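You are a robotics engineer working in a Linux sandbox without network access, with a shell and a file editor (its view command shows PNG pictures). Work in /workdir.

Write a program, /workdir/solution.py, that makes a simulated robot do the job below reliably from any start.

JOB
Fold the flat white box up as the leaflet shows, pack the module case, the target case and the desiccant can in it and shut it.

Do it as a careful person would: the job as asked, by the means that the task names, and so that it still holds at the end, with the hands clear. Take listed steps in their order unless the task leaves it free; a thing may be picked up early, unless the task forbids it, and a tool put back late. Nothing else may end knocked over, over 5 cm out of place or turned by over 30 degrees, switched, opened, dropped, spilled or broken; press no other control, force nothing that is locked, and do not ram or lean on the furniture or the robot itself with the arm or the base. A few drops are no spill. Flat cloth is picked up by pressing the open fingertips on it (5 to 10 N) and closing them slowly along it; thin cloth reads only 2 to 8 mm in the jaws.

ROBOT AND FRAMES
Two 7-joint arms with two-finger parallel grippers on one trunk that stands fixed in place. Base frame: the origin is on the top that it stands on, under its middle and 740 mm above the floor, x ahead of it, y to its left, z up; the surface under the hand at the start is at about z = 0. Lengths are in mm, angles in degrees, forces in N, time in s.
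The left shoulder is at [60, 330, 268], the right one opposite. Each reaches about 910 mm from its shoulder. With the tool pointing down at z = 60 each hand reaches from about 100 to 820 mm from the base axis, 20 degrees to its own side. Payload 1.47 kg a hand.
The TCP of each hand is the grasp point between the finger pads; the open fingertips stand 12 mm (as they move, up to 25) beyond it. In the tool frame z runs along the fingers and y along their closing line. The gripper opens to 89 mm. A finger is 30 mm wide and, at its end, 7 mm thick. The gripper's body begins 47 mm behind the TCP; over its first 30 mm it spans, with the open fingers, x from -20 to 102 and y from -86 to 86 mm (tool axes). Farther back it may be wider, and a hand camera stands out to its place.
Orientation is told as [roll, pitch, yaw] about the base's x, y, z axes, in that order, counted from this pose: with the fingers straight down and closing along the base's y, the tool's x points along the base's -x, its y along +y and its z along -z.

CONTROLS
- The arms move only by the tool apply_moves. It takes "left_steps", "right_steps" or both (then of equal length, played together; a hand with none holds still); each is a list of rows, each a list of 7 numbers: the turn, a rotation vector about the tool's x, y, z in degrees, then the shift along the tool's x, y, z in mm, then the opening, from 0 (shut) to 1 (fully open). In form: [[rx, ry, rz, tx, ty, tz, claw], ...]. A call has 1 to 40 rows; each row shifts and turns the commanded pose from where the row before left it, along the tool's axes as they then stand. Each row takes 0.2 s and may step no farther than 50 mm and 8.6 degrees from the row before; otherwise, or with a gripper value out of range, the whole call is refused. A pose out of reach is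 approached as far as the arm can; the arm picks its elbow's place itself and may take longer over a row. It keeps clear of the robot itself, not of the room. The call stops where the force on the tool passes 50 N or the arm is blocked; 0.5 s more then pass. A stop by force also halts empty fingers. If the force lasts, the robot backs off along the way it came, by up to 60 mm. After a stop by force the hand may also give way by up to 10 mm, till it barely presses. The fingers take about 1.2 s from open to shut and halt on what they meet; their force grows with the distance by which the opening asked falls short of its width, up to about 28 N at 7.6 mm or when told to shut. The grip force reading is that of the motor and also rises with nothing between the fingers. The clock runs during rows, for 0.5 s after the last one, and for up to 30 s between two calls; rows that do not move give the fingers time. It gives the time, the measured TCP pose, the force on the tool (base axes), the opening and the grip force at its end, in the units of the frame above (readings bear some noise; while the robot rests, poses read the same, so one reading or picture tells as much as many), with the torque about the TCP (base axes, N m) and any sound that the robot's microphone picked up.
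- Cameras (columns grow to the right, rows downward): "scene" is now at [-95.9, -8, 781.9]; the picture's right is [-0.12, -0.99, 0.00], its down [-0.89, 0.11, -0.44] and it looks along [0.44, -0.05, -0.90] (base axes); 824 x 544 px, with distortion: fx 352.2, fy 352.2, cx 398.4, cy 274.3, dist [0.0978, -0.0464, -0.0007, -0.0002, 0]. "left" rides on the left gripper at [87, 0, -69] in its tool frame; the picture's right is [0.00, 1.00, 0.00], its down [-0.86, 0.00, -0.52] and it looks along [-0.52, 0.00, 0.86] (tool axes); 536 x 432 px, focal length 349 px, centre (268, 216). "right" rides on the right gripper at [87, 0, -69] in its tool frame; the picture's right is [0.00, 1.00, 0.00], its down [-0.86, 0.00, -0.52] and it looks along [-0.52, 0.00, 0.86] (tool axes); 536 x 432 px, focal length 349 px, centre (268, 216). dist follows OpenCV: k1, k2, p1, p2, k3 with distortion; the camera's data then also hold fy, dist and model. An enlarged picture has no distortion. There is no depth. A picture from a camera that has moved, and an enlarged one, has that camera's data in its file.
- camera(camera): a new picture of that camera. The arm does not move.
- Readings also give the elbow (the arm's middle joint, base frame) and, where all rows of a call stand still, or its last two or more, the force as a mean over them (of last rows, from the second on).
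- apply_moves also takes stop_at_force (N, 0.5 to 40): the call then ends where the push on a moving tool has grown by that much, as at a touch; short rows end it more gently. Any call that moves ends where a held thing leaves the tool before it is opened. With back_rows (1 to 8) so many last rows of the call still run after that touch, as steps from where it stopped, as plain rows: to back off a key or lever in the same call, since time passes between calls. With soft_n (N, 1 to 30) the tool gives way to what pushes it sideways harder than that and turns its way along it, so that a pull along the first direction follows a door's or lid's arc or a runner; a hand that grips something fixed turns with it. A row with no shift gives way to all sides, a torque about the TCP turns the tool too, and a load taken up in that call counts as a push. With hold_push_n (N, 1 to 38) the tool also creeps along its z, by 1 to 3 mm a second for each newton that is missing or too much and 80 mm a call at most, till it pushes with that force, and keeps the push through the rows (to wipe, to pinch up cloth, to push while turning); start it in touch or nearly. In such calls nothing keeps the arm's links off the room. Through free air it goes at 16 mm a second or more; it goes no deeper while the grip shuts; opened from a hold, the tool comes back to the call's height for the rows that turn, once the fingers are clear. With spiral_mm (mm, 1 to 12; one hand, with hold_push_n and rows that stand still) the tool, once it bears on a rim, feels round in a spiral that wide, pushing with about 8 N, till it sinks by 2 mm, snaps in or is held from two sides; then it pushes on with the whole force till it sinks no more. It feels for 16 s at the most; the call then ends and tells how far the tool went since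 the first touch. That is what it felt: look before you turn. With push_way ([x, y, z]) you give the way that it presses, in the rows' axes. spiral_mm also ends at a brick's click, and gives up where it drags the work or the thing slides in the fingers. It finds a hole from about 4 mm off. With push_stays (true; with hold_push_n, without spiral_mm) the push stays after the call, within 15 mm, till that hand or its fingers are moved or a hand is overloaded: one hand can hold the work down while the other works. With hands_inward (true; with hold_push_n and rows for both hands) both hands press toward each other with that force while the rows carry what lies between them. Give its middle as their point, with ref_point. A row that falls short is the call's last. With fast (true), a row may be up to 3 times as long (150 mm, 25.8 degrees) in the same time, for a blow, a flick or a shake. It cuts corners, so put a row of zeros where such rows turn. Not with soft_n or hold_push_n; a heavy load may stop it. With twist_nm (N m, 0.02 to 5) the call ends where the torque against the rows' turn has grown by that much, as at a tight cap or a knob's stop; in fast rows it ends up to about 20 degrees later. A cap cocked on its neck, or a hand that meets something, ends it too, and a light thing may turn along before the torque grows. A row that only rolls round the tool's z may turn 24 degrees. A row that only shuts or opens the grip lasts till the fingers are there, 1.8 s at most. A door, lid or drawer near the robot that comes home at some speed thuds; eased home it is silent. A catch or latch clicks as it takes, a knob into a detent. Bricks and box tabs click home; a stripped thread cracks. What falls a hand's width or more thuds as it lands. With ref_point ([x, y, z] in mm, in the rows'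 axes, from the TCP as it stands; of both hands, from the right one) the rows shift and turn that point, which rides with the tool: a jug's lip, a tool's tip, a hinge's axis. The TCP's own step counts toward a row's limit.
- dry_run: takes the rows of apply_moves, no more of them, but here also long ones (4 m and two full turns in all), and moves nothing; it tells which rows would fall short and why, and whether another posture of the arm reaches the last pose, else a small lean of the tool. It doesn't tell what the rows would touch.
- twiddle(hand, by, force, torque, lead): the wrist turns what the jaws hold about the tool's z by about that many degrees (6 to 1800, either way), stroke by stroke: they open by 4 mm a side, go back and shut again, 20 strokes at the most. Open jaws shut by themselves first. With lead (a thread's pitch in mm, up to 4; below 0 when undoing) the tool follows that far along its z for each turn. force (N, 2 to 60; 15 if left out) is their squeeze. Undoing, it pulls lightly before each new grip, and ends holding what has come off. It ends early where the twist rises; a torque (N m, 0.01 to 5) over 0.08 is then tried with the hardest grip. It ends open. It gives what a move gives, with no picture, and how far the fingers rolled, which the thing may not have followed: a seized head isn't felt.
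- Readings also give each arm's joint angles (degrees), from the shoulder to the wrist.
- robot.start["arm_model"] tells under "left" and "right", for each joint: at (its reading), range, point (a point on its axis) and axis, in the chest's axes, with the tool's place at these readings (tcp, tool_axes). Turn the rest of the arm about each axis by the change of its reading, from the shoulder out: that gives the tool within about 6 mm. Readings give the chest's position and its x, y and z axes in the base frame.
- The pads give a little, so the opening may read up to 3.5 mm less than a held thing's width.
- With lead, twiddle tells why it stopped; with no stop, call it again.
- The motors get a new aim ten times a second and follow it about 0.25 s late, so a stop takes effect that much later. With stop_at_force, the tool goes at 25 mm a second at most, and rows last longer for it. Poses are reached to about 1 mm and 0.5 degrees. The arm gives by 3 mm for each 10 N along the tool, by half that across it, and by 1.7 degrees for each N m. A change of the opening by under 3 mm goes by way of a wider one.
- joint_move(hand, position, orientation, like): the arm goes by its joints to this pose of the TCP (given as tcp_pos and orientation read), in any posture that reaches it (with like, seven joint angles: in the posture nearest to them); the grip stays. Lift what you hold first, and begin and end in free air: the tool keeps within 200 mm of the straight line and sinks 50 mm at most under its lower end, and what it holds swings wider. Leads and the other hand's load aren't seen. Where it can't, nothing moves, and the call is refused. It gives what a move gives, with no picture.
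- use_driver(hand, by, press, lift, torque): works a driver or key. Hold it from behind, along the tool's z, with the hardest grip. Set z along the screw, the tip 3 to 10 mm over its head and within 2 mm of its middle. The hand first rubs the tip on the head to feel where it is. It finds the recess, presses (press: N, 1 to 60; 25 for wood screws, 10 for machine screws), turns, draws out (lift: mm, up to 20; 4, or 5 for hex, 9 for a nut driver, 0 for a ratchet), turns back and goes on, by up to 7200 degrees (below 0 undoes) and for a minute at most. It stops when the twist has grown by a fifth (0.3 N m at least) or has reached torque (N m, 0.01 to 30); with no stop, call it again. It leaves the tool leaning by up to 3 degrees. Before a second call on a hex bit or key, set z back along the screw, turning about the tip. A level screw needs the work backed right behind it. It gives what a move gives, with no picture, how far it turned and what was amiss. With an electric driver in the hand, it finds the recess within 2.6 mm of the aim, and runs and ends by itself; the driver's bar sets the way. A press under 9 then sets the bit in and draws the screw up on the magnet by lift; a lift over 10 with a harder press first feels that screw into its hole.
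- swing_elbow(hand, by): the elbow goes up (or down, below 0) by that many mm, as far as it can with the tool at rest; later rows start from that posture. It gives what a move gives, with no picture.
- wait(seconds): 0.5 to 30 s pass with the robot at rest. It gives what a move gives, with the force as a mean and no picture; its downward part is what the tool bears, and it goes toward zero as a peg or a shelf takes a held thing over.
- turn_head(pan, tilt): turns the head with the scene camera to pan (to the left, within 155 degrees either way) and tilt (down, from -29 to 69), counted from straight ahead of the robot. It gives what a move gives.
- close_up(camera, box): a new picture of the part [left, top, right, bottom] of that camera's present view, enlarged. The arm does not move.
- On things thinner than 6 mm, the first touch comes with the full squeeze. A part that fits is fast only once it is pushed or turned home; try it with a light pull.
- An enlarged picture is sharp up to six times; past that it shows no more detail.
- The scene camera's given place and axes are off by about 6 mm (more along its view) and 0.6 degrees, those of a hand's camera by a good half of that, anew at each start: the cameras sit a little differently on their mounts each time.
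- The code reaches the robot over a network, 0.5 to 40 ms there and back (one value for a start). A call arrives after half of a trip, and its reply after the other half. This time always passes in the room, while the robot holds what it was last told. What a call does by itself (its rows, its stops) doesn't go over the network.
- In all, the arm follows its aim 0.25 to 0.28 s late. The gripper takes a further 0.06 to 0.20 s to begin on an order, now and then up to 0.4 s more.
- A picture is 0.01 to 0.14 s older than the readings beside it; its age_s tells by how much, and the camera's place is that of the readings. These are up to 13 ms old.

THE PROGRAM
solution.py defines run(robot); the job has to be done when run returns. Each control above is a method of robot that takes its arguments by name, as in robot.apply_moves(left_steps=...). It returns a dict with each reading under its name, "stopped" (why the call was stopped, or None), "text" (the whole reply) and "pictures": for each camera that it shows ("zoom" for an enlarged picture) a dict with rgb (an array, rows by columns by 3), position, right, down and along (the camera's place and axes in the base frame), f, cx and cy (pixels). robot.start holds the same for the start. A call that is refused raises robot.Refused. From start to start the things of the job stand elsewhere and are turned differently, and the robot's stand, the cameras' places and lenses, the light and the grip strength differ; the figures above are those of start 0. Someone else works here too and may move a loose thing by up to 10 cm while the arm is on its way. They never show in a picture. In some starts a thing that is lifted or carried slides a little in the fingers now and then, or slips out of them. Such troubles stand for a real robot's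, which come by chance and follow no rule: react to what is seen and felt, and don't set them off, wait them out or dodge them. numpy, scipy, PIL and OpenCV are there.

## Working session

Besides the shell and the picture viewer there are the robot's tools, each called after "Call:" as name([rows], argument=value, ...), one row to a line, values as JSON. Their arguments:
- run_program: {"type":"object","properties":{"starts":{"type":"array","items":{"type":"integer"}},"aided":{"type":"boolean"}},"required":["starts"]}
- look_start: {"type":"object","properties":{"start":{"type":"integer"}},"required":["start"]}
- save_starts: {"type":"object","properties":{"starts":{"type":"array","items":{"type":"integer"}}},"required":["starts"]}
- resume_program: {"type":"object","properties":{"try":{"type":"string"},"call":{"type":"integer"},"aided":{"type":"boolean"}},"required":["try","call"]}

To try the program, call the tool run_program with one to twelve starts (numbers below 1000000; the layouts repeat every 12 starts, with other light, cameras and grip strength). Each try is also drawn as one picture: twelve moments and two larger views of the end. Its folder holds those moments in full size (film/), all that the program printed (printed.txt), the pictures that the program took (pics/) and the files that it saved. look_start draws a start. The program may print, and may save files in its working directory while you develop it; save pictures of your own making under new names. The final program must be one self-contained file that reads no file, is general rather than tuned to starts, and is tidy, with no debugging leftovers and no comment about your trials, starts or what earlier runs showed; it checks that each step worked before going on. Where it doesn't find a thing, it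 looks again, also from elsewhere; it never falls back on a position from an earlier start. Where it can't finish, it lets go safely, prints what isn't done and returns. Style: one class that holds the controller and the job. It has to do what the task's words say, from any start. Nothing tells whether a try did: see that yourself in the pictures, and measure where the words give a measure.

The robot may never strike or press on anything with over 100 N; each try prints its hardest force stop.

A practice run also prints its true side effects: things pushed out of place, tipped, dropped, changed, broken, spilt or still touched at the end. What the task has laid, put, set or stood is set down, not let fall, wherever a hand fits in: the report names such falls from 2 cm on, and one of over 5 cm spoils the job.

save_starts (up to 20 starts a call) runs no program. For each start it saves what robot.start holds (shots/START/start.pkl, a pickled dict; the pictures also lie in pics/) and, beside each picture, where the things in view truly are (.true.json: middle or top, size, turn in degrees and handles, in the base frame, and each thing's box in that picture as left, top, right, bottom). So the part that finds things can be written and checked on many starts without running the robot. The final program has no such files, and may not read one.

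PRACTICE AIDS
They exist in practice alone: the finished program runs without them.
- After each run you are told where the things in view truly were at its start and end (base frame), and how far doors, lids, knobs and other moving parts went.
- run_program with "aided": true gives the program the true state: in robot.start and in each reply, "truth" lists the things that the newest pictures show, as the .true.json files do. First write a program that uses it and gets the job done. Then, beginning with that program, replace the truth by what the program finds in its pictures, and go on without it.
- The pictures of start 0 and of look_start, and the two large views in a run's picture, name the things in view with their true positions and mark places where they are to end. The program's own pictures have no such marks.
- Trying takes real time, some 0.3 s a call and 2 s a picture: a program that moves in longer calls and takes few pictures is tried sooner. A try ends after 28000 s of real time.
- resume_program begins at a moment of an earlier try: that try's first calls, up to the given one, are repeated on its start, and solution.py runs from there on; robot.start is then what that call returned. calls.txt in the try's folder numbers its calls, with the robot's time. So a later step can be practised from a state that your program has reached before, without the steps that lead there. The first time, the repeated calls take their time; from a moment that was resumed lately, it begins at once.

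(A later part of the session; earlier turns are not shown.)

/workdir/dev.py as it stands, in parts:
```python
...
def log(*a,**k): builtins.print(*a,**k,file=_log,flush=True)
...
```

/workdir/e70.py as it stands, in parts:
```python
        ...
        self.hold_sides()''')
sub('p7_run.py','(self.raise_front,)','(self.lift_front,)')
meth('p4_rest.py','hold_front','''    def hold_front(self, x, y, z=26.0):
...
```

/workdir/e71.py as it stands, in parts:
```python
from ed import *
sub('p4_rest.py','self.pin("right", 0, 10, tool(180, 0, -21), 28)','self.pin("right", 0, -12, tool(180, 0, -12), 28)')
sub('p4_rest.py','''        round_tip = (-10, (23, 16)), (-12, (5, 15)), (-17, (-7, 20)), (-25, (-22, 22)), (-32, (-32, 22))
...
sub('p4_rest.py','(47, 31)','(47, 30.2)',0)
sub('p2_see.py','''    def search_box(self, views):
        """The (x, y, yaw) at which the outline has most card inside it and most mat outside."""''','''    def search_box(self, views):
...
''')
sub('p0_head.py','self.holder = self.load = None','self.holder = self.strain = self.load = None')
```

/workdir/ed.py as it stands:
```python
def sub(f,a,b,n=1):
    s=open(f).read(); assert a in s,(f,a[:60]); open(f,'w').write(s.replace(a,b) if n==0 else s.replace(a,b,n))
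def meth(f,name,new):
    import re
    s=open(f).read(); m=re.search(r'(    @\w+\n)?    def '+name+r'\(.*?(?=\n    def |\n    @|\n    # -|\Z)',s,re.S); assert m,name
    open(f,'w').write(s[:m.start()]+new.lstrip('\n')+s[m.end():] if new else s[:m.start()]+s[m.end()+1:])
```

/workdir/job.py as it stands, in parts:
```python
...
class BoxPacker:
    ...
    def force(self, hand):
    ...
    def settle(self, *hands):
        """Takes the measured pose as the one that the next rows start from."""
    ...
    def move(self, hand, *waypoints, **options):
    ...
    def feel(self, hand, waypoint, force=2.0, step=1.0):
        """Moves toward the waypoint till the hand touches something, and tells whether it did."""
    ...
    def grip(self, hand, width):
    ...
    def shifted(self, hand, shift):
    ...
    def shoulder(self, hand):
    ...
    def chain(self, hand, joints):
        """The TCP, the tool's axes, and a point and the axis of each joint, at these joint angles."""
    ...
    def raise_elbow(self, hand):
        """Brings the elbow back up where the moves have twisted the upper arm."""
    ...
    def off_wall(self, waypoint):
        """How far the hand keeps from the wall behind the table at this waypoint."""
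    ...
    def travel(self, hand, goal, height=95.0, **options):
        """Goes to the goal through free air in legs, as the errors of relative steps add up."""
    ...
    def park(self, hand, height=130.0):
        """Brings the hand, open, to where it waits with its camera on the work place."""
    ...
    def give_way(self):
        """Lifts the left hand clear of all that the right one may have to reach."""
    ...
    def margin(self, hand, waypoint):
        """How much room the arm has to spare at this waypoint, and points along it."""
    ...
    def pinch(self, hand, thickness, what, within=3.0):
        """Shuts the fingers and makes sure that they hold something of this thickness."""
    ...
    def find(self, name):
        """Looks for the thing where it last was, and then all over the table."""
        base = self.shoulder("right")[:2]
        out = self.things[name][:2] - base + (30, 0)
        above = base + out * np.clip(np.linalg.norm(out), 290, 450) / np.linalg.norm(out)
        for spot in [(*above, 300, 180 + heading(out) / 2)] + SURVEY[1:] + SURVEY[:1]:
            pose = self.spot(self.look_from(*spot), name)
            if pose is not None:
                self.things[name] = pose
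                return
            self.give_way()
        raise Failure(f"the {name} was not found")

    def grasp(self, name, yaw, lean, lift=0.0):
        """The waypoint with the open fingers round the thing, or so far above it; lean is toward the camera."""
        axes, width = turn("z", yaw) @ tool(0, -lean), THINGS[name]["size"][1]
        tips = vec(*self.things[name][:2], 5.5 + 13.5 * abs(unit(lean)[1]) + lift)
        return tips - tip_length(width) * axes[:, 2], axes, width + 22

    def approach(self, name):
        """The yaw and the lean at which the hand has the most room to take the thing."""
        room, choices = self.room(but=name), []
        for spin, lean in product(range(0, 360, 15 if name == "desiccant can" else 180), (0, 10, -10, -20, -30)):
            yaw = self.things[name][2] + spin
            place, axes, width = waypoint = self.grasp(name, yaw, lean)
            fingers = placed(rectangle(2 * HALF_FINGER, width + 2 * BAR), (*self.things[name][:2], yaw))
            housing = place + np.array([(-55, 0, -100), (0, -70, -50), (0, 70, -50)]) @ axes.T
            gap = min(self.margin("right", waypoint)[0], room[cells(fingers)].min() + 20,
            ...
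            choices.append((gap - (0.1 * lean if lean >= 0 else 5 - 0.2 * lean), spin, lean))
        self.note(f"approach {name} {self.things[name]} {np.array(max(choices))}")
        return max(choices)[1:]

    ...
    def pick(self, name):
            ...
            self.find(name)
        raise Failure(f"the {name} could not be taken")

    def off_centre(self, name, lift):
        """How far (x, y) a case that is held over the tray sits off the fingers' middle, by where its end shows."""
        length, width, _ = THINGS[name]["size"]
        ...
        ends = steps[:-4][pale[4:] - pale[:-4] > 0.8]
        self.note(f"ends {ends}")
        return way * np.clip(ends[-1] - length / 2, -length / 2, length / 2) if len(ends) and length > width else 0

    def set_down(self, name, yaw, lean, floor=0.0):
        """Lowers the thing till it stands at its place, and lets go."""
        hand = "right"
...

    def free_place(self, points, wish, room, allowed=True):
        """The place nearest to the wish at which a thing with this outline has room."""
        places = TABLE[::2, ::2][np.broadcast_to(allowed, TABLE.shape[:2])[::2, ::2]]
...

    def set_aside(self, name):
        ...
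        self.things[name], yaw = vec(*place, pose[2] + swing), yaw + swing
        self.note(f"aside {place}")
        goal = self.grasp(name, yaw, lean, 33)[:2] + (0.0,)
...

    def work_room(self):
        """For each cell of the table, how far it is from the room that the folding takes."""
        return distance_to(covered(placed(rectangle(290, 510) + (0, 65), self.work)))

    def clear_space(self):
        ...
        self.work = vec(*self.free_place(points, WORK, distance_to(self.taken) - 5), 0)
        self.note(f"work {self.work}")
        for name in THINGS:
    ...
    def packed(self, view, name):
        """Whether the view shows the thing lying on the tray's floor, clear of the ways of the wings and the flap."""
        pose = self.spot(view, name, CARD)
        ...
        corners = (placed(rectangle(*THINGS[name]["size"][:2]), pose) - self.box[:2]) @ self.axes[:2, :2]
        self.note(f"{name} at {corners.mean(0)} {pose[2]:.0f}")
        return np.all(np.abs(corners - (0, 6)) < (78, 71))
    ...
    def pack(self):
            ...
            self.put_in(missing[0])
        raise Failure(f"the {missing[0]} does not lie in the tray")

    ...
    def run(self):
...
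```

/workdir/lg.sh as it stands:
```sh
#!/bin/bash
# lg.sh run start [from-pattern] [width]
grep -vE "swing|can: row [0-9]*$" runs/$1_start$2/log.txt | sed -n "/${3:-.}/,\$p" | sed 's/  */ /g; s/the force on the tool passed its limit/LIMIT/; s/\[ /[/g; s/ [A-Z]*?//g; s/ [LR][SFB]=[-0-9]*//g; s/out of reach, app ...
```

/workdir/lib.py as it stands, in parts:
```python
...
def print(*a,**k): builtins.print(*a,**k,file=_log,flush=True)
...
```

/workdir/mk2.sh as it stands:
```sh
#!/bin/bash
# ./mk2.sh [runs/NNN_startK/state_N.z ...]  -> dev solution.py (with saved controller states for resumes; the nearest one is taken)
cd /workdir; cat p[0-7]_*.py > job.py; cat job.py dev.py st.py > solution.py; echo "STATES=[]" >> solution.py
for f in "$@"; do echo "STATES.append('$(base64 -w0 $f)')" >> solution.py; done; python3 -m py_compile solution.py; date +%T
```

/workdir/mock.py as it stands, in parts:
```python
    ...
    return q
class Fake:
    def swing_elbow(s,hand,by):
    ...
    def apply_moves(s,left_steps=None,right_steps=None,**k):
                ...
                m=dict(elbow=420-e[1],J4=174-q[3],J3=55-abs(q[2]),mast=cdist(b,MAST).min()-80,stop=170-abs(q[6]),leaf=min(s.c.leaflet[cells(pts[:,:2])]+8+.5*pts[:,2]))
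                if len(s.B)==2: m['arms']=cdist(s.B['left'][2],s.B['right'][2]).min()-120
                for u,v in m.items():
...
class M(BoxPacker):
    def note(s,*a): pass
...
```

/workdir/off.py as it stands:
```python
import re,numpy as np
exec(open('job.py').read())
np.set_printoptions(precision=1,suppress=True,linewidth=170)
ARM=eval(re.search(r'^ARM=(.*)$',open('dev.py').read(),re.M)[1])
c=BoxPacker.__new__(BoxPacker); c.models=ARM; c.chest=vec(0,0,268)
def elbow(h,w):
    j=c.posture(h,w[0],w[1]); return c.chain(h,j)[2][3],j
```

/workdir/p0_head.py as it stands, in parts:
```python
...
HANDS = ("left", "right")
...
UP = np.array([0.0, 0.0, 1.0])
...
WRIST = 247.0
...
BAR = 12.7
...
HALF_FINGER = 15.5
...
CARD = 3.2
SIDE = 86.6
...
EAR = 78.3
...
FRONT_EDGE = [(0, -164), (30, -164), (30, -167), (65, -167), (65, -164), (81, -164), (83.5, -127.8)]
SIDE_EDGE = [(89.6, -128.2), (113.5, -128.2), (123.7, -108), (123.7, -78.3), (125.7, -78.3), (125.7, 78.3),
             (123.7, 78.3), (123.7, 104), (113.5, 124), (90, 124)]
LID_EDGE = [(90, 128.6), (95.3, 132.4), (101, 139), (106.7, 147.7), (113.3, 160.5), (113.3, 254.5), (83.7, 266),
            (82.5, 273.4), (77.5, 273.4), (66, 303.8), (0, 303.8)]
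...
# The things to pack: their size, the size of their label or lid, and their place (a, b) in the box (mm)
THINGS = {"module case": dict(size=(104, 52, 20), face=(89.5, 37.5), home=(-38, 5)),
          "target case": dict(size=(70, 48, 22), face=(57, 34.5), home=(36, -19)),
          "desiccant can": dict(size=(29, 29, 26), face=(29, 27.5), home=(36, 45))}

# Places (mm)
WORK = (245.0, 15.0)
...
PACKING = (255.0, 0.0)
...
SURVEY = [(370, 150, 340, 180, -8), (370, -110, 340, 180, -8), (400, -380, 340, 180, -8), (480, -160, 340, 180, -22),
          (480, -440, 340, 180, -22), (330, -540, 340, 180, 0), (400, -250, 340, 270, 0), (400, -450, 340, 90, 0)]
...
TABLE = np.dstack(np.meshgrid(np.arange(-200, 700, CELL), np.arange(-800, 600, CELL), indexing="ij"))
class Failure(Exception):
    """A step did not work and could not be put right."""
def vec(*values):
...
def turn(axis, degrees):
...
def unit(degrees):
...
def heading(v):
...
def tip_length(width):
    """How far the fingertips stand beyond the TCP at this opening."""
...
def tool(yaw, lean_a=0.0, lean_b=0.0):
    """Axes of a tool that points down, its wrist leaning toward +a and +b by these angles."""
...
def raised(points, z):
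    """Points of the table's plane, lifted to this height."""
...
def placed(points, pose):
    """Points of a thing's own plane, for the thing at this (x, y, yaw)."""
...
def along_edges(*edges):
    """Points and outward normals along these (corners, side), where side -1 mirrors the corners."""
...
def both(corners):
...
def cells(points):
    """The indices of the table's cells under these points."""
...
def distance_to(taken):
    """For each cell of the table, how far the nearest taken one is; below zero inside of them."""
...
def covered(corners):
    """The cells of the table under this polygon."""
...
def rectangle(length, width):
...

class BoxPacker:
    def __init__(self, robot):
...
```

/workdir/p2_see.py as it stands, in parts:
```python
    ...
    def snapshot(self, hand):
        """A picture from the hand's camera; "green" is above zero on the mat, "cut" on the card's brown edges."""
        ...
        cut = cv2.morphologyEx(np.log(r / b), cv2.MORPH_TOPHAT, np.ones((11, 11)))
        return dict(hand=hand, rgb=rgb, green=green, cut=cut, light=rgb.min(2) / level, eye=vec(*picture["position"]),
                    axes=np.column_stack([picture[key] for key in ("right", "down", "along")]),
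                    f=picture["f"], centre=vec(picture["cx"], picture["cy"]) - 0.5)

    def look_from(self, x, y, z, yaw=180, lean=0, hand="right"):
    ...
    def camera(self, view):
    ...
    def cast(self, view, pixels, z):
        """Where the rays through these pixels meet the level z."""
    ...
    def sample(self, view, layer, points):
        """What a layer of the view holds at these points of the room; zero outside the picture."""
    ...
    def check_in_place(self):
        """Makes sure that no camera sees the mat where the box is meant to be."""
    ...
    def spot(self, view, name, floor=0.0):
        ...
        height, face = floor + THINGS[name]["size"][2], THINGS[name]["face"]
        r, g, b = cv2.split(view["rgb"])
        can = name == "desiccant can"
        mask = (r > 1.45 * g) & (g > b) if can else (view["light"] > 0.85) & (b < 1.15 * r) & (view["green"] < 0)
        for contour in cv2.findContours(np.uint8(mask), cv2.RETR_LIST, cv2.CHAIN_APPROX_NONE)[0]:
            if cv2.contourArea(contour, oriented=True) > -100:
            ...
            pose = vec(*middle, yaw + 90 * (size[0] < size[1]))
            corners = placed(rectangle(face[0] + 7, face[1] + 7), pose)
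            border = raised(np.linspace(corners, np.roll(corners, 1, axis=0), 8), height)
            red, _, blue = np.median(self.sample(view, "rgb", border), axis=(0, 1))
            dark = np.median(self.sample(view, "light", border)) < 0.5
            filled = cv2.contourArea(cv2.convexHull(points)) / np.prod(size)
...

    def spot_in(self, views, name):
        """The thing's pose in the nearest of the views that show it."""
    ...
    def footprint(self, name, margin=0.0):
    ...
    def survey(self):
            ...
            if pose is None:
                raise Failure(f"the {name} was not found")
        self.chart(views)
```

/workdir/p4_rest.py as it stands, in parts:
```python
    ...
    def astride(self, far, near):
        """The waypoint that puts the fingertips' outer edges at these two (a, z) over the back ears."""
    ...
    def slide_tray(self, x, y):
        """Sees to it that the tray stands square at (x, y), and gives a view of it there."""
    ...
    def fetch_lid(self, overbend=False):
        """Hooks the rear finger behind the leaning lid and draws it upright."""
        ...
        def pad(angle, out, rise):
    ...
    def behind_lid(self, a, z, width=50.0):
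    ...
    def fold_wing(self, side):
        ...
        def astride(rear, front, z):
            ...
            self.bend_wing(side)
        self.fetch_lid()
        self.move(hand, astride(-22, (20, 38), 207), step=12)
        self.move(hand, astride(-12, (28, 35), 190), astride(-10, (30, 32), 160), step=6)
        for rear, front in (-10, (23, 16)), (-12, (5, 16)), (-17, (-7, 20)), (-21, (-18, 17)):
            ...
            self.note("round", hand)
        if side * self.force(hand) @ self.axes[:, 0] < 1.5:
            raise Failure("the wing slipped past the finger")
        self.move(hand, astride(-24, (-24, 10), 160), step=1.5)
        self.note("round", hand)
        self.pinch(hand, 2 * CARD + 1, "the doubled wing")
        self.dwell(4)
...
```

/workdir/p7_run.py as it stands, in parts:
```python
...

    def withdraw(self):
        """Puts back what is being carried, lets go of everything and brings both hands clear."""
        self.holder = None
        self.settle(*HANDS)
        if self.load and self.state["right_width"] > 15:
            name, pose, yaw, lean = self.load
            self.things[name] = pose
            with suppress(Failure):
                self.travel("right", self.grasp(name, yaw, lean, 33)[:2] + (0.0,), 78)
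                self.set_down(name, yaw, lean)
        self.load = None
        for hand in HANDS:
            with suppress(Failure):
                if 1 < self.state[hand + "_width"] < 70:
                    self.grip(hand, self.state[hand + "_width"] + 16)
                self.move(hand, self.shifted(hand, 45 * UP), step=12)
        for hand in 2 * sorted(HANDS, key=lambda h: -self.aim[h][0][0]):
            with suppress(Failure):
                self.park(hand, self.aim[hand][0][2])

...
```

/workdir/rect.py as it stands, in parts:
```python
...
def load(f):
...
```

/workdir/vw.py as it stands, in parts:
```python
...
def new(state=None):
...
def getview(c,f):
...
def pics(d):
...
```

View /workdir/m.png

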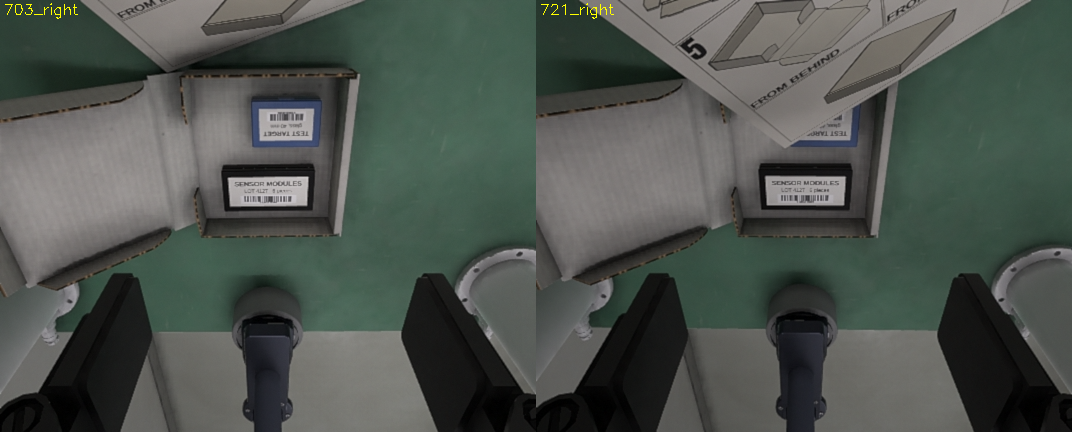

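```bash
cd /workdir && cp p5_pack.py p5_old.txt && cat > p5_pack.py <<'E'
    # ---------------------------------------------------------------- the things

    def floor(self, name):
        """The height of what the thing stands on, which is the mat or the tray's floor."""
        return CARD * (self.tray and np.abs(((self.things[name] - self.box) @ self.axes)[:2]).max() < SIDE)

    def find(self, name):
        """Looks for the thing where it last was, and then all over the table."""
        base = self.shoulder("right")[:2]
        out = self.things[name][:2] - base + (30, 0)
        above = base + np.clip(np.linalg.norm(out), 290, 420) * unit(heading(out))
        lean = np.interp(np.linalg.norm(out), (420, 560), (0, -22))
        for spot in [(*above, 320, 180 + heading(out) / 2, lean)] + SURVEY[1:] + SURVEY[:1]:
            view = self.look_from(*spot)
            pose = self.spot(view, name)
            if pose is not None:
                self.things[name] = pose
                return
            if name == CAN and self.stand_up(self.spot_lying(view)):
                return
            self.give_way()
        raise Failure(f"the {name} was not found")

    def skirt(self, goal, height=120.0, **options):
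        """Travels among the things; beside the leaflet the right hand keeps to lines through its arm's base."""
        base = self.shoulder("right")[:2]
        for place, axes, _ in (self.aim["right"], goal):
            if place[0] > base[0] + 290 and place[2] < 280:
                via = vec(*base + 290 * unit(heading(place[:2] - base)), max(height, self.aim["right"][0][2]))
                self.travel("right", (via, axes, goal[2]), **options)
                self.move("right", (vec(*via[:2], height), axes, goal[2]), step=37, **options)
        self.travel("right", goal, height, **options)

    def grasp(self, name, lean, lift=0.0, spin=0.0):
        """The waypoint with the open fingers round the thing, or so far above it; lean is toward the camera."""
        (x, y, yaw), width, floor = self.things[name], THINGS[name]["size"][1], self.floor(name)
        axes = turn("z", yaw + spin) @ tool(0, -lean)
        tips = vec(x, y, floor + 5.5 + 13.5 * abs(unit(lean)[1]) + lift)
        return tips - tip_length(width) * axes[:, 2], axes, width + (11 if floor else 22)

    def approach(self, name, ways):
        """Of these (spin, lean), takes the one that leaves the hand the most room to take the thing; gives the lean."""
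        room, choices = self.room(but=name), []
        if self.tray:
            room = np.minimum(room, np.abs(distance_to(covered(placed(rectangle(2 * SIDE, 2 * EAR), self.box)))) - 5)
        for spin, lean in ways:
            place, axes, width = waypoint = self.grasp(name, lean, spin=spin)
            fingers = placed(rim(2 * HALF_FINGER, width + 2 * BAR), self.things[name] + (0, 0, spin))
            housing = place + np.array([(-55, 0, -100), (0, -70, -50), (0, 70, -50)]) @ axes.T
            gap = min(self.margin("right", waypoint)[0], room[cells(fingers)].min() + 20,
                      min(self.leaflet[cells(housing[:, :2])]) + 15, 2 * self.off_wall(waypoint), 25)
            choices.append((gap - (0.1 * lean if lean >= 0 else 5 - 0.2 * lean) - 0.3 * axes[1, 0], spin, lean))
        self.note(f"approach {name} {self.things[name]} {np.array(max(choices))}")
        _, spin, lean = max(choices)
        self.things[name] = self.things[name] + (0, 0, spin)
        return lean

    def take(self, name, lean):
        """Lowers the open fingers round the thing as far as they go, and shuts them."""
        hand = "right"
        self.move(hand, self.grasp(name, lean, 45), step=12)
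        if self.feel(hand, self.grasp(name, lean), force=4, step=4):
            self.move(hand, self.shifted(hand, 3 * UP))
        self.pinch(hand, THINGS[name]["size"][1] - 1.5, "the " + name, 3.5)
        self.load = name, lean

    def draw_out(self, name, distance):
        """Presses the shut fingers on a thing that lies too near the wall to be taken, and draws it forward."""
        hand, axes = "right", tool(90, -25)
        top = vec(*self.things[name][:2] - (5, 0), THINGS[name]["size"][2]) - tip_length(0) * axes[:, 2]
        self.skirt((top + 12 * UP, axes, 0.0))
        if self.feel(hand, (top - 5 * UP, axes, 0.0)):
            self.note("on top", hand)
            self.move(hand, *[self.aim[hand]] * 4, self.shifted(hand, vec(-distance, 0, 0)), step=4, hold_push_n=7)
            self.note("drawn", hand)
        self.move(hand, self.shifted(hand, 40 * UP))

    def pick(self, name):
        """Takes the thing, after a last look from close above it, and gives the hand's lean."""
        spins = range(0, 360, 15 if name == CAN else 180)
        for looks in range(6):
            lean = self.approach(name, product(spins, (0, 10, -10, -20, -30)))
            last, lack = self.things[name], -self.off_wall(self.grasp(name, lean))
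            if lack > 0:
                self.draw_out(name, lack + 25)
            else:
                self.skirt(self.grasp(name, lean, 60))
                pose = self.spot(self.snapshot("right"), name, self.floor(name))
                pose = last if pose is None and looks else pose
                if pose is not None and np.linalg.norm(pose[:2] - last[:2]) < 20:
                    turned = 0 if name == CAN else (pose[2] - last[2] + 90) % 180 - 90
                    self.things[name] = vec(*pose[:2], last[2] + turned)
                    self.take(name, lean)
                    return lean
            self.find(name)
        raise Failure(f"the {name} could not be taken")

    def stand_up(self, pose):
        """If the can lies on its side at this pose, takes it aslant and tilts it back onto its foot."""
        if pose is not None:
            self.things[CAN] = pose
            lean = self.approach(CAN, [(0, 28), (180, -34)])
            self.skirt(self.grasp(CAN, lean, 60))
            self.take(CAN, lean)
            self.put_aside(CAN, -6 - lean)
        return pose is not None

    def bring(self, name, lean, pose, lift):
        """Carries the thing to this pose, so high above what it is to stand on."""
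        self.things[name] = pose
        goal = self.grasp(name, lean, lift)[:2] + (0.0,)
        self.skirt(goal, goal[0][2], laden=True)

    def off_centre(self, name, lift):
        """How far (x, y) a case that is held over the tray sits off the fingers' middle, by where its end shows."""
        length, width, _ = THINGS[name]["size"]
        way, steps = -unit(self.things[name][2]), np.arange(-22, 80)
        points = raised(self.things[name][:2] + steps[:, None] * way, CARD + lift)
        red, _, blue = self.sample(self.snapshot("right"), "rgb", points).T + 1
        pale = np.log(red * red / blue)
        ends = steps[:-4][pale[4:] - pale[:-4] > 0.8]
        self.note(f"ends {ends}")
        return way * np.clip(ends[-1] - length / 2, -length / 2, length / 2) if len(ends) and length > width else 0

    def set_down(self, name, lean):
        """Lowers the thing till it stands at its place, and lets go."""
        hand = "right"
        self.move(hand, self.grasp(name, lean, 20)[:2] + (0.0,), step=8, laden=True)
        self.feel(hand, self.grasp(name, lean, -5)[:2] + (0.0,))
        self.note("set", hand)
        self.load = None
        self.grip(hand, THINGS[name]["size"][1] + 9)
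        self.move(hand, self.shifted(hand, 55 * UP))

    def free_place(self, points, wish, room, allowed=True):
        """The place nearest to the wish at which a thing with this outline has room."""
        places = TABLE[::2, ::2][np.broadcast_to(allowed, TABLE.shape[:2])[::2, ::2]]
        places = places[np.linalg.norm(places - wish, axis=1) < 400]
        lack = np.maximum(0, -room[cells(places[:, None] + points)].min(1))
        return places[np.argmin(np.linalg.norm(places - wish, axis=1) + 20 * lack)]

    def put_aside(self, name, lean):
        """Sets the thing that is held down at a free place that is out of the way and easy to reach."""
        pose, base = self.things[name], self.shoulder("right")[:2]
        wrist = -WRIST * self.grasp(name, lean)[1][:2, 2]
        handy = (np.linalg.norm(TABLE + wrist - base, axis=2) > 275) & (TABLE[..., 0] > 200) & (self.leaflet > 90)
        points = placed(rim(*THINGS[name]["size"][:2]), (0, 0, pose[2]))
        room = np.minimum(self.room(but=name) - 22, self.work_room() - 20)
        place = self.free_place(points, base + 300 * unit(heading(pose[:2] - base)), room, handy)
        self.note(f"aside {place}")
        self.bring(name, lean, vec(*place, pose[2] + heading(place - base) - heading(pose[:2] - base)), OVER_THINGS)
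        self.set_down(name, lean)

    def work_room(self):
        """For each cell of the table, how far it is from the room that the folding takes."""
        return distance_to(covered(placed(rectangle(290, 510) + (0, 65), self.work)))

    def clear_space(self):
        """Chooses the work place, with room for the fingers round the blank, and takes the things out of it."""
        points = np.vstack([along_edges(*both(FRONT_EDGE + SIDE_EDGE + LID_EDGE))[0][::2],
                            [(150, 0), (132, -110), (132, 110)], np.linspace((-15, -180), (42, -180), 20)])
        self.work = vec(*self.free_place(points, WORK, distance_to(self.taken) - 5), 0)
        self.note(f"work {self.work}")
        for name in THINGS:
            if self.work_room()[self.footprint(name)].min() < 5:
                self.put_aside(name, self.pick(name))

    def packed(self, view, name):
        """Whether the view shows the thing lying on the tray's floor, clear of the ways of the wings and the flap."""
        pose = self.spot(view, name, CARD)
        if pose is None:
            return False
        self.things[name] = pose
        corners = (placed(rectangle(*THINGS[name]["size"][:2]), pose) - self.box[:2]) @ self.axes[:2, :2]
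        self.note(f"{name} at {corners.mean(0)} {pose[2]:.0f}")
        return np.all(np.abs(corners - (0, 6)) < (78, 71))

    def put_in(self, name):
        self.placed.discard(name)
        lean = self.pick(name)
        if lean < 0:
            self.put_aside(name, lean)
            lean = self.pick(name)
        square, home = self.box[2] + 90, placed(THINGS[name]["home"], self.box)
        if np.linalg.norm(self.things[name][:2] - self.box[:2]) > 190:
            self.bring(name, lean, vec(*placed((36, -180), self.box), square), OVER_THINGS)
        self.bring(name, lean, vec(*home, square), OVER_RIM)
        self.check_in_place()
        self.bring(name, lean, vec(*home - self.off_centre(name, OVER_RIM), square), OVER_RIM)
        self.set_down(name, lean)
        self.placed.add(name)

    def pack(self):
        for _ in range(len(THINGS) + 3):
            view = self.slide_tray(*PACKING)
            missing = [name for name in THINGS if not (self.packed(view, name) and name in self.placed)]
            if not missing:
                return
            self.put_in(missing[0])
        raise Failure(f"the {missing[0]} does not lie in the tray")

E
cat > e72.py <<'E'
from ed import *
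sub('p0_head.py','''THINGS = {"module''','''CAN = "desiccant can"
THINGS = {"module''')
sub('p0_head.py','''          "desiccant can": dict(size=(29, 29, 26), face=(29, 27.5), home=(36, 45))}
''','''          CAN: dict(size=(29, 29, 26), face=(29, 27.5), home=(36, 45))}
OVER_THINGS = 44.0
OVER_RIM = 62.0
''')
sub('p0_head.py','''class BoxPacker''','''def rim(length, width):
    corners = rectangle(length, width)
    return np.linspace(corners, np.roll(corners, 1, axis=0), 8).reshape(-1, 2)


class BoxPacker''')
sub('p2_see.py','''        r, g, b = cv2.split(view["rgb"])
        can = name == "desiccant can"
        mask = (r > 1.45 * g) & (g > b) if can else (view["light"] > 0.85) & (b < 1.15 * r) & (view["green"] < 0)
''','''        r, _, b = cv2.split(view["rgb"])
        can = name == CAN
        mask = view["orange"] if can else (view["light"] > 0.85) & (b < 1.15 * r) & (view["green"] < 0)
''')
sub('p2_see.py','''            corners = placed(rectangle(face[0] + 7, face[1] + 7), pose)
            border = raised(np.linspace(corners, np.roll(corners, 1, axis=0), 8), height)
            red, _, blue = np.median(self.sample(view, "rgb", border), axis=(0, 1))
''','''            border = raised(placed(rim(face[0] + 7, face[1] + 7), pose), height)
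            red, _, blue = np.median(self.sample(view, "rgb", border), axis=0)
''')
sub('p2_see.py','''        return dict(hand=hand, rgb=rgb, green=green, cut=cut, light=rgb.min(2) / level, eye=vec(*picture["position"]),
                    axes=np.column_stack([picture[key] for key in ("right", "down", "along")]),
                    f=picture["f"], centre=vec(picture["cx"], picture["cy"]) - 0.5)
''','''        return dict(hand=hand, rgb=rgb, green=green, cut=cut, light=rgb.min(2) / level, orange=(r > 1.45 * g) & (g > b),
                    axes=np.column_stack([picture[key] for key in ("right", "down", "along")]),
                    eye=vec(*picture["position"]), f=picture["f"], centre=vec(picture["cx"], picture["cy"]) - 0.5)
''')
sub('p2_see.py','''    def spot_in(''','''    def spot_lying(self, view):
        """The can's place and the heading of its lid, if the view shows it lying on its side on the mat."""
        solid = ndimage.binary_opening((view["green"] < 0) & (view["light"] > 0.3) | view["orange"])
        labels = ndimage.label(np.pad(solid[2:-2, 2:-2], 2, constant_values=True))[0]
        for label in np.unique(labels[solid & view["orange"]]):
            points = self.cast(view, np.argwhere(labels == label)[:, ::-1], THINGS[CAN]["size"][0] / 2)
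            lid = view["orange"][labels == label]
            middle, radius = cv2.minEnclosingCircle(np.float32(points))
            self.note(f"lying {middle} {radius:.1f} {lid.mean():.2f}") if 12 < radius < 40 else None
            if 17 < radius < 25 and 0.12 < lid.mean() < 0.5:
                return vec(*middle, heading(points[lid].mean(0) - points.mean(0)))
        return None

    def spot_in(''')
sub('p4_rest.py','''        if side * self.force(hand) @ self.axes[:, 0] < 1.5:
            raise Failure("the wing slipped past the finger")
        self.move(hand, astride(-24, (-24, 10), 160), step=1.5)
        self.note("round", hand)
''','''        pushed = self.force(hand)
        self.move(hand, astride(-24, (-24, 10), 160), step=1.5)
        self.note("round", hand)
        if max(side * force @ self.axes[:, 0] for force in (pushed, self.force(hand))) < 1.5:
            raise Failure("the wing slipped past the finger")
''')
meth('p7_run.py','withdraw','''    def withdraw(self):
        """Sets down what is being carried, lets go of everything and brings both hands clear."""
        hands, self.holder = sorted(HANDS, key=lambda h: h != self.holder), None
        self.settle(*HANDS)
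        if self.load and self.state["right_width"] > 15:
            with suppress(Failure):
                self.put_aside(*self.load)
        elif self.load:
            self.things[self.load[0]][:2] = self.aim["right"][0][:2]
        self.load = None
        for hand in hands:
            with suppress(Failure):
                if 1 < self.state[hand + "_width"] < 70:
                    self.grip(hand, max(self.state[hand + "_width"] + 16, 55 * (self.aim[hand][0][2] > 150)))
                self.move(hand, self.shifted(hand, 45 * UP), step=12)
        for hand in 2 * sorted(HANDS, key=lambda h: -self.aim[h][0][0]):
            with suppress(Failure):
                self.park(hand, 300 * (self.aim[hand][0][0] > 400))
''')
E
python3 e72.py; ./mk2.sh; cat mock_st.py; cat see0.py | head -30; cat > t2.py <<'E'
from vw import *
c=new('runs/065_start55/state_551.z')
for k,f in pics('runs/065_start55').items():
    if 600<k<745 and 'right' in f: v=getview(c,f); print(k,c.spot(v,CAN),c.spot_lying(v))
E
python3 t2.py; grep -i "can" runs/065_start55/printed.txt | head
```

```text
00:50:10
def stage(c): c.run()
exec(open('job_v2.py').read())
import pickle,json,glob,time
np.set_printoptions(precision=2,suppress=True,linewidth=170)
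CARD=3.1
FRONT_EDGE = [(0, -164), (30, -164), (30, -167), (65, -167), (65, -164), (81, -164), (83.5, -127.8)]
SIDE_EDGE = [(89.6, -128.2), (113.5, -128.2), (123.7, -108), (123.7, -78.3), (125.7, -78.3), (125.7, 78.3),
             (123.7, 78.3), (123.7, 104), (113.5, 124), (90, 124)]
LID_EDGE = [(90, 128.6), (95.3, 132.4), (101, 139), (106.7, 147.7), (113.3, 160.5), (113.3, 254.5), (83.7, 266),
            (82.5, 273.4), (77.5, 273.4), (66, 303.8), (0, 303.8)]
HALF=np.array(FRONT_EDGE+SIDE_EDGE+LID_EDGE); OUTLINE=np.vstack([HALF,HALF[::-1]*(-1,1)])
def view(p):
    rgb=cv2.GaussianBlur(p['rgb'].astype(np.float32),(0,0),.7)+4
    r,g,b=rgb.transpose(2,0,1)
    green=np.minimum(np.minimum(np.log(g*g/(r*b))-.3,2*np.log(g/np.maximum(r,b))-.16),g/40-1)
    level=np.median(g[green>0])
    return dict(rgb=rgb,green=green,light=rgb.min(2)/level,eye=vec(*p['position']),axes=np.column_stack([p['right'],p['down'],p['along']]),f=p['f'],c=vec(p['cx'],p['cy'])-.5,hand=p.get('hand'))
def cam(v,m): return v['eye']+v['axes']@m[:3], v['axes']@Rotation.from_rotvec(m[3:6],degrees=True).as_matrix()
def project(v,m,P):
    e,A=cam(v,m); d=(P-e)@A
    return v['c']+v['f']*d[...,:2]/np.maximum(d[...,2:],1)
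def ground(v,m,q,z):
    e,A=cam(v,m); d=np.c_[(q-v['c'])/v['f'],np.ones(len(q))]@A.T
    return (e+d*((z-e[2])/d[:,2])[:,None])[:,:2]
def sample(v,m,k,P):
    return cv2.remap(v[k],project(v,m,P).astype(np.float32),None,cv2.INTER_LINEAR,borderValue=0)
def coarse(V,m):
    C=4
    x,y=np.meshgrid(np.arange(-260,800,C),np.arange(-700,760,C),indexing='ij'); G=np.stack([x,y,0*x+3.],-1)
    mat=np.any([sample(v,m,'green',G)>0 for v in V],0); white=np.any([sample(v,m,'light',G)>1 for v in V],0)&~mat
    best=(-1e9,)
    lying (330.6975402832031, -227.06954956054688) 22.3 0.66
605 [ 331.17 -224.2    79.86] None
610 None None
623 None None
    lying (292.260009765625, -159.09652709960938) 20.8 0.31
643 None [ 292.26 -159.1   101.41]
648 None None
    lying (290.1109619140625, -158.39857482910156) 20.8 0.31
657 None [ 290.11 -158.4   102.88]
663 None None
677 None None
678 None None
    lying (292.1402587890625, -158.93753051757812) 20.5 0.31
691 None [ 292.14 -158.94  101.59]
    lying (292.20806884765625, -154.38739013671875) 27.0 0.09
696 None None
    lying (290.6954345703125, -157.00770568847656) 20.8 0.14
701 None [ 290.7  -157.01  102.99]
    lying (290.9446716308594, -157.16513061523438) 19.6 0.15
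706 None [ 290.94 -157.17  103.73]
    lying (290.46392822265625, -156.79718017578125) 23.5 0.09
711 None None
    lying (290.490966796875, -156.7606658935547) 20.9 0.13
715 None [ 290.49 -156.76  104.73]
    lying (291.86260986328125, -147.32720947265625) 19.5 0.22
720 None [ 291.86 -147.33  139.56]
726 None None
731 None None
    lying (291.5239562988281, -154.48716735839844) 26.9 0.05
737 None None
    lying (292.52093505859375, -159.36392211914062) 24.3 0.40
744 None [ 292.52 -159.36   99.07]
Stopped because the desiccant can was not found. Not done: packing, shutting the box.
```

```bash
cd /workdir && cat > e73.py <<'E'
from ed import *
sub('p5_pack.py','''                via = vec(*base + 290 * unit(heading(place[:2] - base)), max(height, self.aim["right"][0][2]))
                self.travel("right", (via, axes, goal[2]), **options)
                self.move("right", (vec(*via[:2], height), axes, goal[2]), step=37, **options)
''','''                via = vec(*base + 290 * unit(heading(place[:2] - base)), height)
                self.travel("right", (via, axes, goal[2]), max(height, self.aim["right"][0][2]), **options)
''')
sub('p7_run.py','''            with suppress(Failure):
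                self.park(hand, 300 * (self.aim[hand][0][0] > 400))
''','''            with suppress(Failure):
                x, _, z = self.aim[hand][0]
                self.park(hand, 300 if x > 400 else z)
''')
sub('mock.py','''                if len(s.B)==2:''','''                hp=p+np.array([(102,y,z) for y in(-25,25) for z in(-55,-95)]+[(-55,0,-100)]+[(x,y*q,z) for q in(1,-1) for x,y,z in((15,W+6,24),(-15,W+6,24),(0,W+13,16),(20,max(55,W+42),-47),(-20,max(55,W+42),-47),(0,60,-120))]+[(*50*unit(a),z) for a in range(0,360,45) for z in(-150,-200)])@A.T
                m['leaf']=wedge(s.c.k,hp).min()-20; m['wall']=650-hp[:,0].max()-3
                if len(s.B)==2:''')
sub('mock.py','''class Fake:''','''import json,functools
@functools.cache
def leaf(k): return [t for t in list(json.load(open(f'shots/{k}/pics/000_scene.true.json')).values())[-1] if t['name']=='leaflet'][0]
def wedge(k,P):
    t=leaf(k); q=(P-vec(*t['centre'][:2],0))@turn('z',t['yaw']+90); u=q[:,0]+96.5
    return np.max([abs(q[:,1])-210,-u*.886+q[:,2]*.464,q[:,2]-265,u-193],axis=0)
class Fake:''')
sub('mock.py','''    def off_centre(''','''    def draw_out(s,n,d): BoxPacker.draw_out(s,n,d); s.things[n][0]-=d
    def off_centre(''')
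E
python3 e73.py; ./mk2.sh; (timeout 500 python3 mock.py 0 1 2 3 4 5 > m1.txt 2>&1 &  timeout 500 python3 mock.py 6 7 8 9 10 11 > m2.txt 2>&1; wait); cat m1.txt m2.txt | grep -E "^[0-9]|leaf|wall|Err|File|skirt|bring|elbow|stop"
```

```text
00:50:42
0 calls 530 t 973 swings 18 [('left', -25, 156), ('right', -52, 60)]
    raise_side/pin l leaf -2 [326. 255. 143.]
    raise_side/park l leaf -10 [350. 254. 160.]
    bring_in/carry r stop -5 [136.  34.  44.]
    bring_in/carry r speed -14 [136.  34.  63.]
    bring_in/carry r J3 -5 [136.  34.  63.]
    raise_side/lift_panel l leaf -10 [341. 139. 125.]
    fold_ears/fold_ear l elbow -6 [149. 132.  76.]
    fold_ears/fold_ear l leaf -20 [343. 122.  33.]
    stage/bend_flap l elbow -66 [266. 153. 160.]
    bend_flap/park l elbow -119 [326. 208. 202.]
1 calls 508 t 933 swings 19 [('left', -17, 82), ('right', -51, 37)]
    fold_ears/fold_ear l leaf -7 [363. 114.  33.]
    pick/skirt r leaf -6 [ 543. -319.  120.]
    pick/take r leaf -5 [ 575. -319.   77.]
    take/feel r leaf -5 [ 575. -319.   32.]
2 calls 528 t 967 swings 20 [('left', -17, 82), ('right', -48, 28)]
    bring_in/carry r speed -4 [149.   7.  63.]
    raise_side/lift_panel l leaf -12 [358. 100. 115.]
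    raise_side/park l leaf -2 [346.  82. 110.]
    fold_ears/fold_ear l leaf -21 [363. 114.  33.]
3 calls 537 t 971 swings 17 [('left', -17, 82), ('right', -47, 36)]
    fold_ears/fold_ear l leaf -7 [363. 114.  33.]
4 calls 530 t 968 swings 20 [('left', -17, 82), ('right', -47, 30)]
    fold_ears/fold_ear r leaf -3 [363. -82.  33.]
    draw_out/skirt r J4 -8 [ 349. -359.  120.]
5 calls 510 t 951 swings 25 [('left', -16, 80), ('right', -51, 45)]
    fold_ears/fold_ear r leaf -13 [367. -82.  33.]
6 calls 516 t 947 swings 22 [('left', -17, 82), ('right', -51, 37)]
    fold_ears/fold_ear l leaf -5 [363. 114.  33.]
    fold_ears/fold_ear r leaf -2 [363. -82.  33.]
7 calls 518 t 956 swings 21 [('left', -23, 82), ('right', -48, 28)]
    bring_in/carry r mast -3 [131. -39.  55.]
    raise_side/lift_panel l leaf -5 [381. -42.  44.]
    lift_panel/meet_edge l leaf -14 [381. -42.  24.]
    raise_side/push_over l leaf -14 [382. -42.  26.]
    fold_ears/fold_ear r leaf -2 [363. -82.  33.]
8 calls 548 t 997 swings 20 [('left', -17, 82), ('right', -47, 32)]
    lift_panel/meet_edge l leaf -7 [381. -42.  24.]
    raise_side/push_over l leaf -8 [382. -42.  26.]
    fold_ears/fold_ear l leaf -3 [363. 114.  33.]
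9 calls 524 t 963 swings 22 [('left', -18, 78), ('right', -50, 43)]
10 calls 570 t 1038 swings 22 [('left', -19, 77), ('right', -49, 26)]
    take/feel r leaf -2 [358.  74.  32.]
    bring_in/carry r stop -2 [131.  66.  44.]
    raise_side/lift_panel l leaf -10 [381. -34.  44.]
    lift_panel/meet_edge l leaf -20 [381. -34.  24.]
    raise_side/push_over l leaf -20 [382. -34.  26.]
    fold_ears/fold_ear r leaf -8 [363. -74.  33.]
11 calls 507 t 946 swings 26 [('left', -17, 66), ('right', -48, 36)]
    fold_ears/fold_ear l leaf -20 [359. 106.  33.]
    pick/skirt r leaf -12 [ 473. -304.   90.]
    pick/take r leaf -12 [ 473. -304.   75.]
    take/feel r leaf -12 [ 473. -304.   30.]
    bring/skirt r leaf -10 [ 442. -306.   74.]
```

```bash
cd /workdir && cat > mock_st.py <<'E'
def stage(c):
    bf=c.bend_flap
    def f():
        print(c.work,c.box)
        am=c.robot.apply_moves
        def g(**k):
            r=am(**k)
            if 'left_steps' in k: q=c.robot.q['left']; print(c.robot.p['left'][0].round(),q.round(),c.chain('left',q)[2][3].round())
            return r
        c.robot.apply_moves=g; bf(); raise SystemExit
    c.bend_flap=f; c.run()
E
(timeout 200 python3 mock.py 0 > m1.txt 2>&1 &  timeout 200 python3 mock.py 1 > m2.txt 2>&1; wait); cat m1.txt m2.txt; grep -A12 "STEP bend_flap" runs/065_start54/log.txt runs/062_start36/log.txt | grep -E "swing|ELBOW" | cut -c1-200; grep -c ELBOW runs/065_*/log.txt runs/062_*/log.txt | grep -v ":0"
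```

```text
[224.  24.   0.] [236. -61.   0.]
[324. 272. 190.] [-15. -43.  25. 156.  18.  65.  32.] [-94. 267. 515.]
[281. 210. 190.] [  2. -48.  24. 159.  19.  68.  11.] [-127.  314.  499.]
[281. 210.  91.] [  3. -35.  31. 169.  25.  44.  10.] [-73. 308. 534.]
[281.   1. 230.] [ -0. -23.  51. 131.  19.  66.  40.] [-24. 289. 551.]
[266.   3. 222.] [  1. -25.  51. 133.  21.  65.  40.] [-36. 292. 547.]
[266.  24. 224.] [  3. -29.  47. 136.  23.  67.  37.] [-52. 298. 542.]
[266.  24. 224.] [  3. -29.  47. 136.  23.  67.  37.] [-52. 298. 542.]
[266. 162. 125.] [-41.  -5.  98. 139. -18.  79.  66.] [ 69. 269. 559.]
[266. 153. 160.] [-67.  45. 123. 147. -42.  85.  85.] [175. 486. 494.]
[266. 153. 160.] [-67.  45. 123. 147. -42.  85.  85.] [175. 486. 494.]
[266. 140. 203.] [-65.  45. 128. 141. -38.  90.  84.] [175. 480. 498.]
[326. 208. 202.] [-83.  53. 125. 142. -41.  88.  95.] [129. 539. 469.]
[320. 330. 200.] [-148.   48.  152.  156.  -22.   70.   86.] [-85. 452. 497.]
[320. 330. 180.] [-153.   45.  155.  159.  -19.   65.   82.] [-86. 428. 508.]
[244.  16.   0.] [256. -69.   0.]
[333. 268. 190.] [-15. -41.  26. 155.  18.  64.  33.] [-84. 267. 521.]
[301. 202. 190.] [ -0. -43.  26. 156.  19.  65.  11.] [-104.  306.  515.]
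[301. 202.  91.] [ -1. -29.  33. 166.  23.  42.  11.] [-44. 301. 545.]
[301.  -7. 230.] [ -3. -18.  52. 127.  16.  65.  42.] [  2. 286. 557.]
[286.  -5. 222.] [ -1. -20.  52. 130.  18.  64.  41.] [-10. 287. 554.]
[286.  16. 224.] [  1. -24.  48. 133.  20.  65.  38.] [-28. 292. 550.]
[286.  16. 224.] [  1. -24.  48. 133.  20.  65.  38.] [-28. 292. 550.]
[286. 154. 125.] [-15.  13.  74. 134. -32.  87.  77.] [153. 303. 550.]
[286. 145. 160.] [ -6. -32.  51. 147.  12.  66.  32.] [-63. 275. 534.]
[286. 145. 160.] [ -6. -32.  51. 147.  12.  66.  32.] [-63. 275. 534.]
[286. 132. 203.] [ -6. -34.  49. 141.  12.  74.  31.] [-70. 277. 530.]
[333. 206. 202.] [-17. -34.  40. 144.  15.  71.  40.] [-55. 260. 534.]
[320. 330. 200.] [-28. -47.  25. 157.  19.  69.  47.] [-89. 226. 504.]
[320. 330. 180.] [-28. -45.  26. 159.  20.  65.  47.] [-85. 228. 507.]
runs/065_start54/log.txt:1
runs/065_start58/log.txt:1
```

```bash
cd /workdir && python3 - <<'E'
from ed import *
sub('p4_rest.py','''        self.fetch_lid()
        self.move(hand, self.behind_lid(30, 207)''','''        self.fetch_lid()
        self.raise_elbow(hand)
        self.move(hand, self.behind_lid(30, 207)''')
E
./mk2.sh; (timeout 200 python3 mock.py 0 > m1.txt 2>&1 &  timeout 200 python3 mock.py 1 > m2.txt 2>&1; wait); cat m1.txt m2.txt; grep -h -B2 ELBOW runs/065_*/log.txt | cut -c1-150; grep -h "swing left" runs/065_start5[01]/log.txt | grep by | cut -c1-200 | head; ./lg.sh 065 59 "STEP fold_sides" 200 | grep -B7 -A4 LIMIT
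```

```text
00:52:45
[224.  24.   0.] [236. -61.   0.]
[324. 272. 190.] [-15. -43.  25. 156.  18.  65.  32.] [-94. 267. 515.]
[281. 210. 190.] [  2. -48.  24. 159.  19.  68.  11.] [-127.  314.  499.]
[281. 210.  91.] [  3. -35.  31. 169.  25.  44.  10.] [-73. 308. 534.]
[281.   1. 230.] [ -0. -23.  51. 131.  19.  66.  40.] [-24. 289. 551.]
[266.   3. 222.] [ 31. -17.  25. 134.   8.  62.  51.] [ 15. 332. 562.]
[266.  24. 224.] [ 31. -21.  23. 137.   9.  63.  48.] [ -1. 343. 559.]
[266.  24. 224.] [ 31. -21.  23. 137.   9.  63.  48.] [ -1. 343. 559.]
[266. 162. 125.] [ 26.   1.  32. 138. -22.  81.  70.] [ 92. 283. 560.]
[266. 153. 160.] [ 26. -26.  22. 151.  -3.  66.  47.] [-25. 350. 553.]
[266. 153. 160.] [ 26. -26.  22. 151.  -3.  66.  47.] [-25. 350. 553.]
[266. 140. 203.] [ 27. -27.  22. 144.  -2.  74.  46.] [-31. 354. 550.]
[326. 208. 202.] [ 15. -28.  12. 146.   0.  69.  54.] [-31. 343. 551.]
[320. 330. 200.] [ -0. -43.   0. 157.   0.  65.  65.] [-100.  330.  519.]
[320. 330. 180.] [ -0. -41.   0. 160.   0.  61.  65.] [-94. 330. 523.]
[244.  16.   0.] [256. -69.   0.]
[333. 268. 190.] [-15. -41.  26. 155.  18.  64.  33.] [-84. 267. 521.]
[301. 202. 190.] [ -0. -43.  26. 156.  19.  65.  11.] [-104.  306.  515.]
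[301. 202.  91.] [ -1. -29.  33. 166.  23.  42.  11.] [-44. 301. 545.]
[301.  -7. 230.] [ -3. -18.  52. 127.  16.  65.  42.] [  2. 286. 557.]
[286.  -5. 222.] [ 32. -13.  23. 131.   6.  61.  51.] [ 33. 322. 564.]
[286.  16. 224.] [ 31. -17.  21. 134.   7.  62.  49.] [ 19. 333. 563.]
[286.  16. 224.] [ 31. -17.  21. 134.   7.  62.  49.] [ 19. 333. 563.]
[286. 154. 125.] [ 28.   4.  28. 135. -24.  82.  70.] [108. 276. 557.]
[286. 145. 160.] [ 26. -21.  20. 148.  -5.  65.  47.] [ -2. 340. 559.]
[286. 145. 160.] [ 26. -21.  20. 148.  -5.  65.  47.] [ -2. 340. 559.]
[286. 132. 203.] [ 27. -23.  21. 141.  -4.  72.  47.] [-10. 345. 557.]
[333. 206. 202.] [ 17. -26.  11. 145.  -1.  69.  55.] [-21. 344. 554.]
[320. 330. 200.] [  1. -43.  -1. 157.  -1.  65.  66.] [-100.  335.  519.]
[320. 330. 180.] [  1. -41.  -1. 160.  -1.  61.  66.] [-94. 335. 523.]
  <62> swing left 75 [179.  148.6  82. ] [13.8, -33.2, 49.3, 163.3, 25.2, 58.6, -14.0]
  <63> swing left 26 [179.4 148.3  82.6] [26.6, -27.6, 34.9, 163.9, 15.6, 55.8, -6.1] by 22 from J3 49.3 1.0s [ 0.4 -0.3  0.6]
  <64> ELBOW [-39.2, 419.8, 535.0]
--
[424 677s] pull 0 r at[ 16.3 -76.5   9. ] F[ 1.4 -5.5  5.7] w9.1 | LS=88 RS=88 LF=90 RF=90 LB=85 RB=82 FW=90 WT=72 IW=108 LID? LW? RW? FL? [240, 17, 1
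  <426> heard: click, click
  <430> ELBOW [-44.5, 418.5, 531.1]
  <76> swing left 23 [344.8 267.1 147.8] [-18.7, -34.2, 31.4, 157.7, 21.2, 54.4, 75.0] by 32 from J3 46.7 1.0s [-0.2  0.2 -0.3]
  <78> swing left 25 [314.9 166.   73.8] [-1.8, -18.5, 38.3, 161.3, 19.7, 35.0, 127.7] by 16 from J3 56.6 1.1s [0.3 0.3 0.1]
  <158> swing left 14 [264.8 137.7 210.5] [12.2, -42.8, 26.9, 152.3, 19.5, 68.2, 114.9] by 51 from J3 44.1 1.2s [0.4 0.5 0.5]
  <243> swing left 19 [315.3 206.8 136.4] [-1.9, -32.0, 30.7, 158.4, 15.8, 53.3, 71.7] by 22 from J3 44.2 1.0s [0.2 0.9 0.1]
  <245> swing left 25 [123.3 112.6  77.3] [46.0, -30.5, 34.0, 167.6, 19.3, 48.9, 106.7] by 33 from J3 53.7 1.2s [-0.3 -0.5  0.8]
  <260> swing left 20 [126.  111.7  75.3] [47.5, -29.1, 31.8, 167.6, 17.2, 47.7, 107.7] by 15 from J3 44.4 1.0s [-0.4  0.   0.5]
  <505> swing left 23 [229.7  81.7 212.5] [21.6, -38.1, 30.0, 148.5, 19.5, 66.9, 74.5] by 42 from J3 45.2 1.1s [-0.2 -0.4  0.1]
  <78> swing left 25 [305.5 146.2 113.2] [3.6, -25.7, 35.2, 158.4, 20.9, 44.7, 8.6] by 15 from J3 45.5 1.0s [0.  0.5 0.2]
  <135> swing left 11 [263.  136.5 212.3] [12.3, -43.0, 26.9, 152.0, 19.5, 68.7, 115.6] by 53 from J3 44.2 1.2s [ 0.1 -0.4  0.9]
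  <159> swing left 23 [173.4  52.9 103.4] [36.5, -24.8, 33.7, 160.0, 19.9, 42.9, 7.1] by 13 from J3 45.0 1.0s [0.5 0.2 0.3]
[53 58s] STEP fold_sides () | [194, 20, 2] 36.0 0
[53 58s] stance 30 side 1 lifter left [90. 90. 0. 0. 66.6 33.5] | [194, 20, 2] 36.0 0
[68 80s] pin 3 [6, 24, 27, 27] r at[-65. 2.2 2.5] F[-9.2 -2.2 27.2] w0.1 | [195, 20, 2] 36.0 0
 <76> stopped in row 2 (left hand): LIMIT at 50 N 
[76 89s] TROUBLE the left hand was held up: stopped in row 2 (left hand): the force on the tool passed its l at[136.4 -0.6 -0.2] F[-0. -0.4 0.1] w0.0 r at[-64.7 2.2 3. ] F[-2.1 -1. 4.2] w0.1 | [195, 2
[91 108s] located [194.2 22. 36.5] 0.68 | [195, 20, 2] 36.0 0
[91 108s] stance 30 side 1 lifter left [90. 90. 0. 0. 66.6 33.3] | [195, 20, 2] 36.0 0
[106 129s] pin 5 [0, 11, 24, 29, 23, 31] r at[-62.9 1.5 2.3] F[-10.1 -1. 31.4] w0.0 | [195, 21, 2] 36.0 0
```

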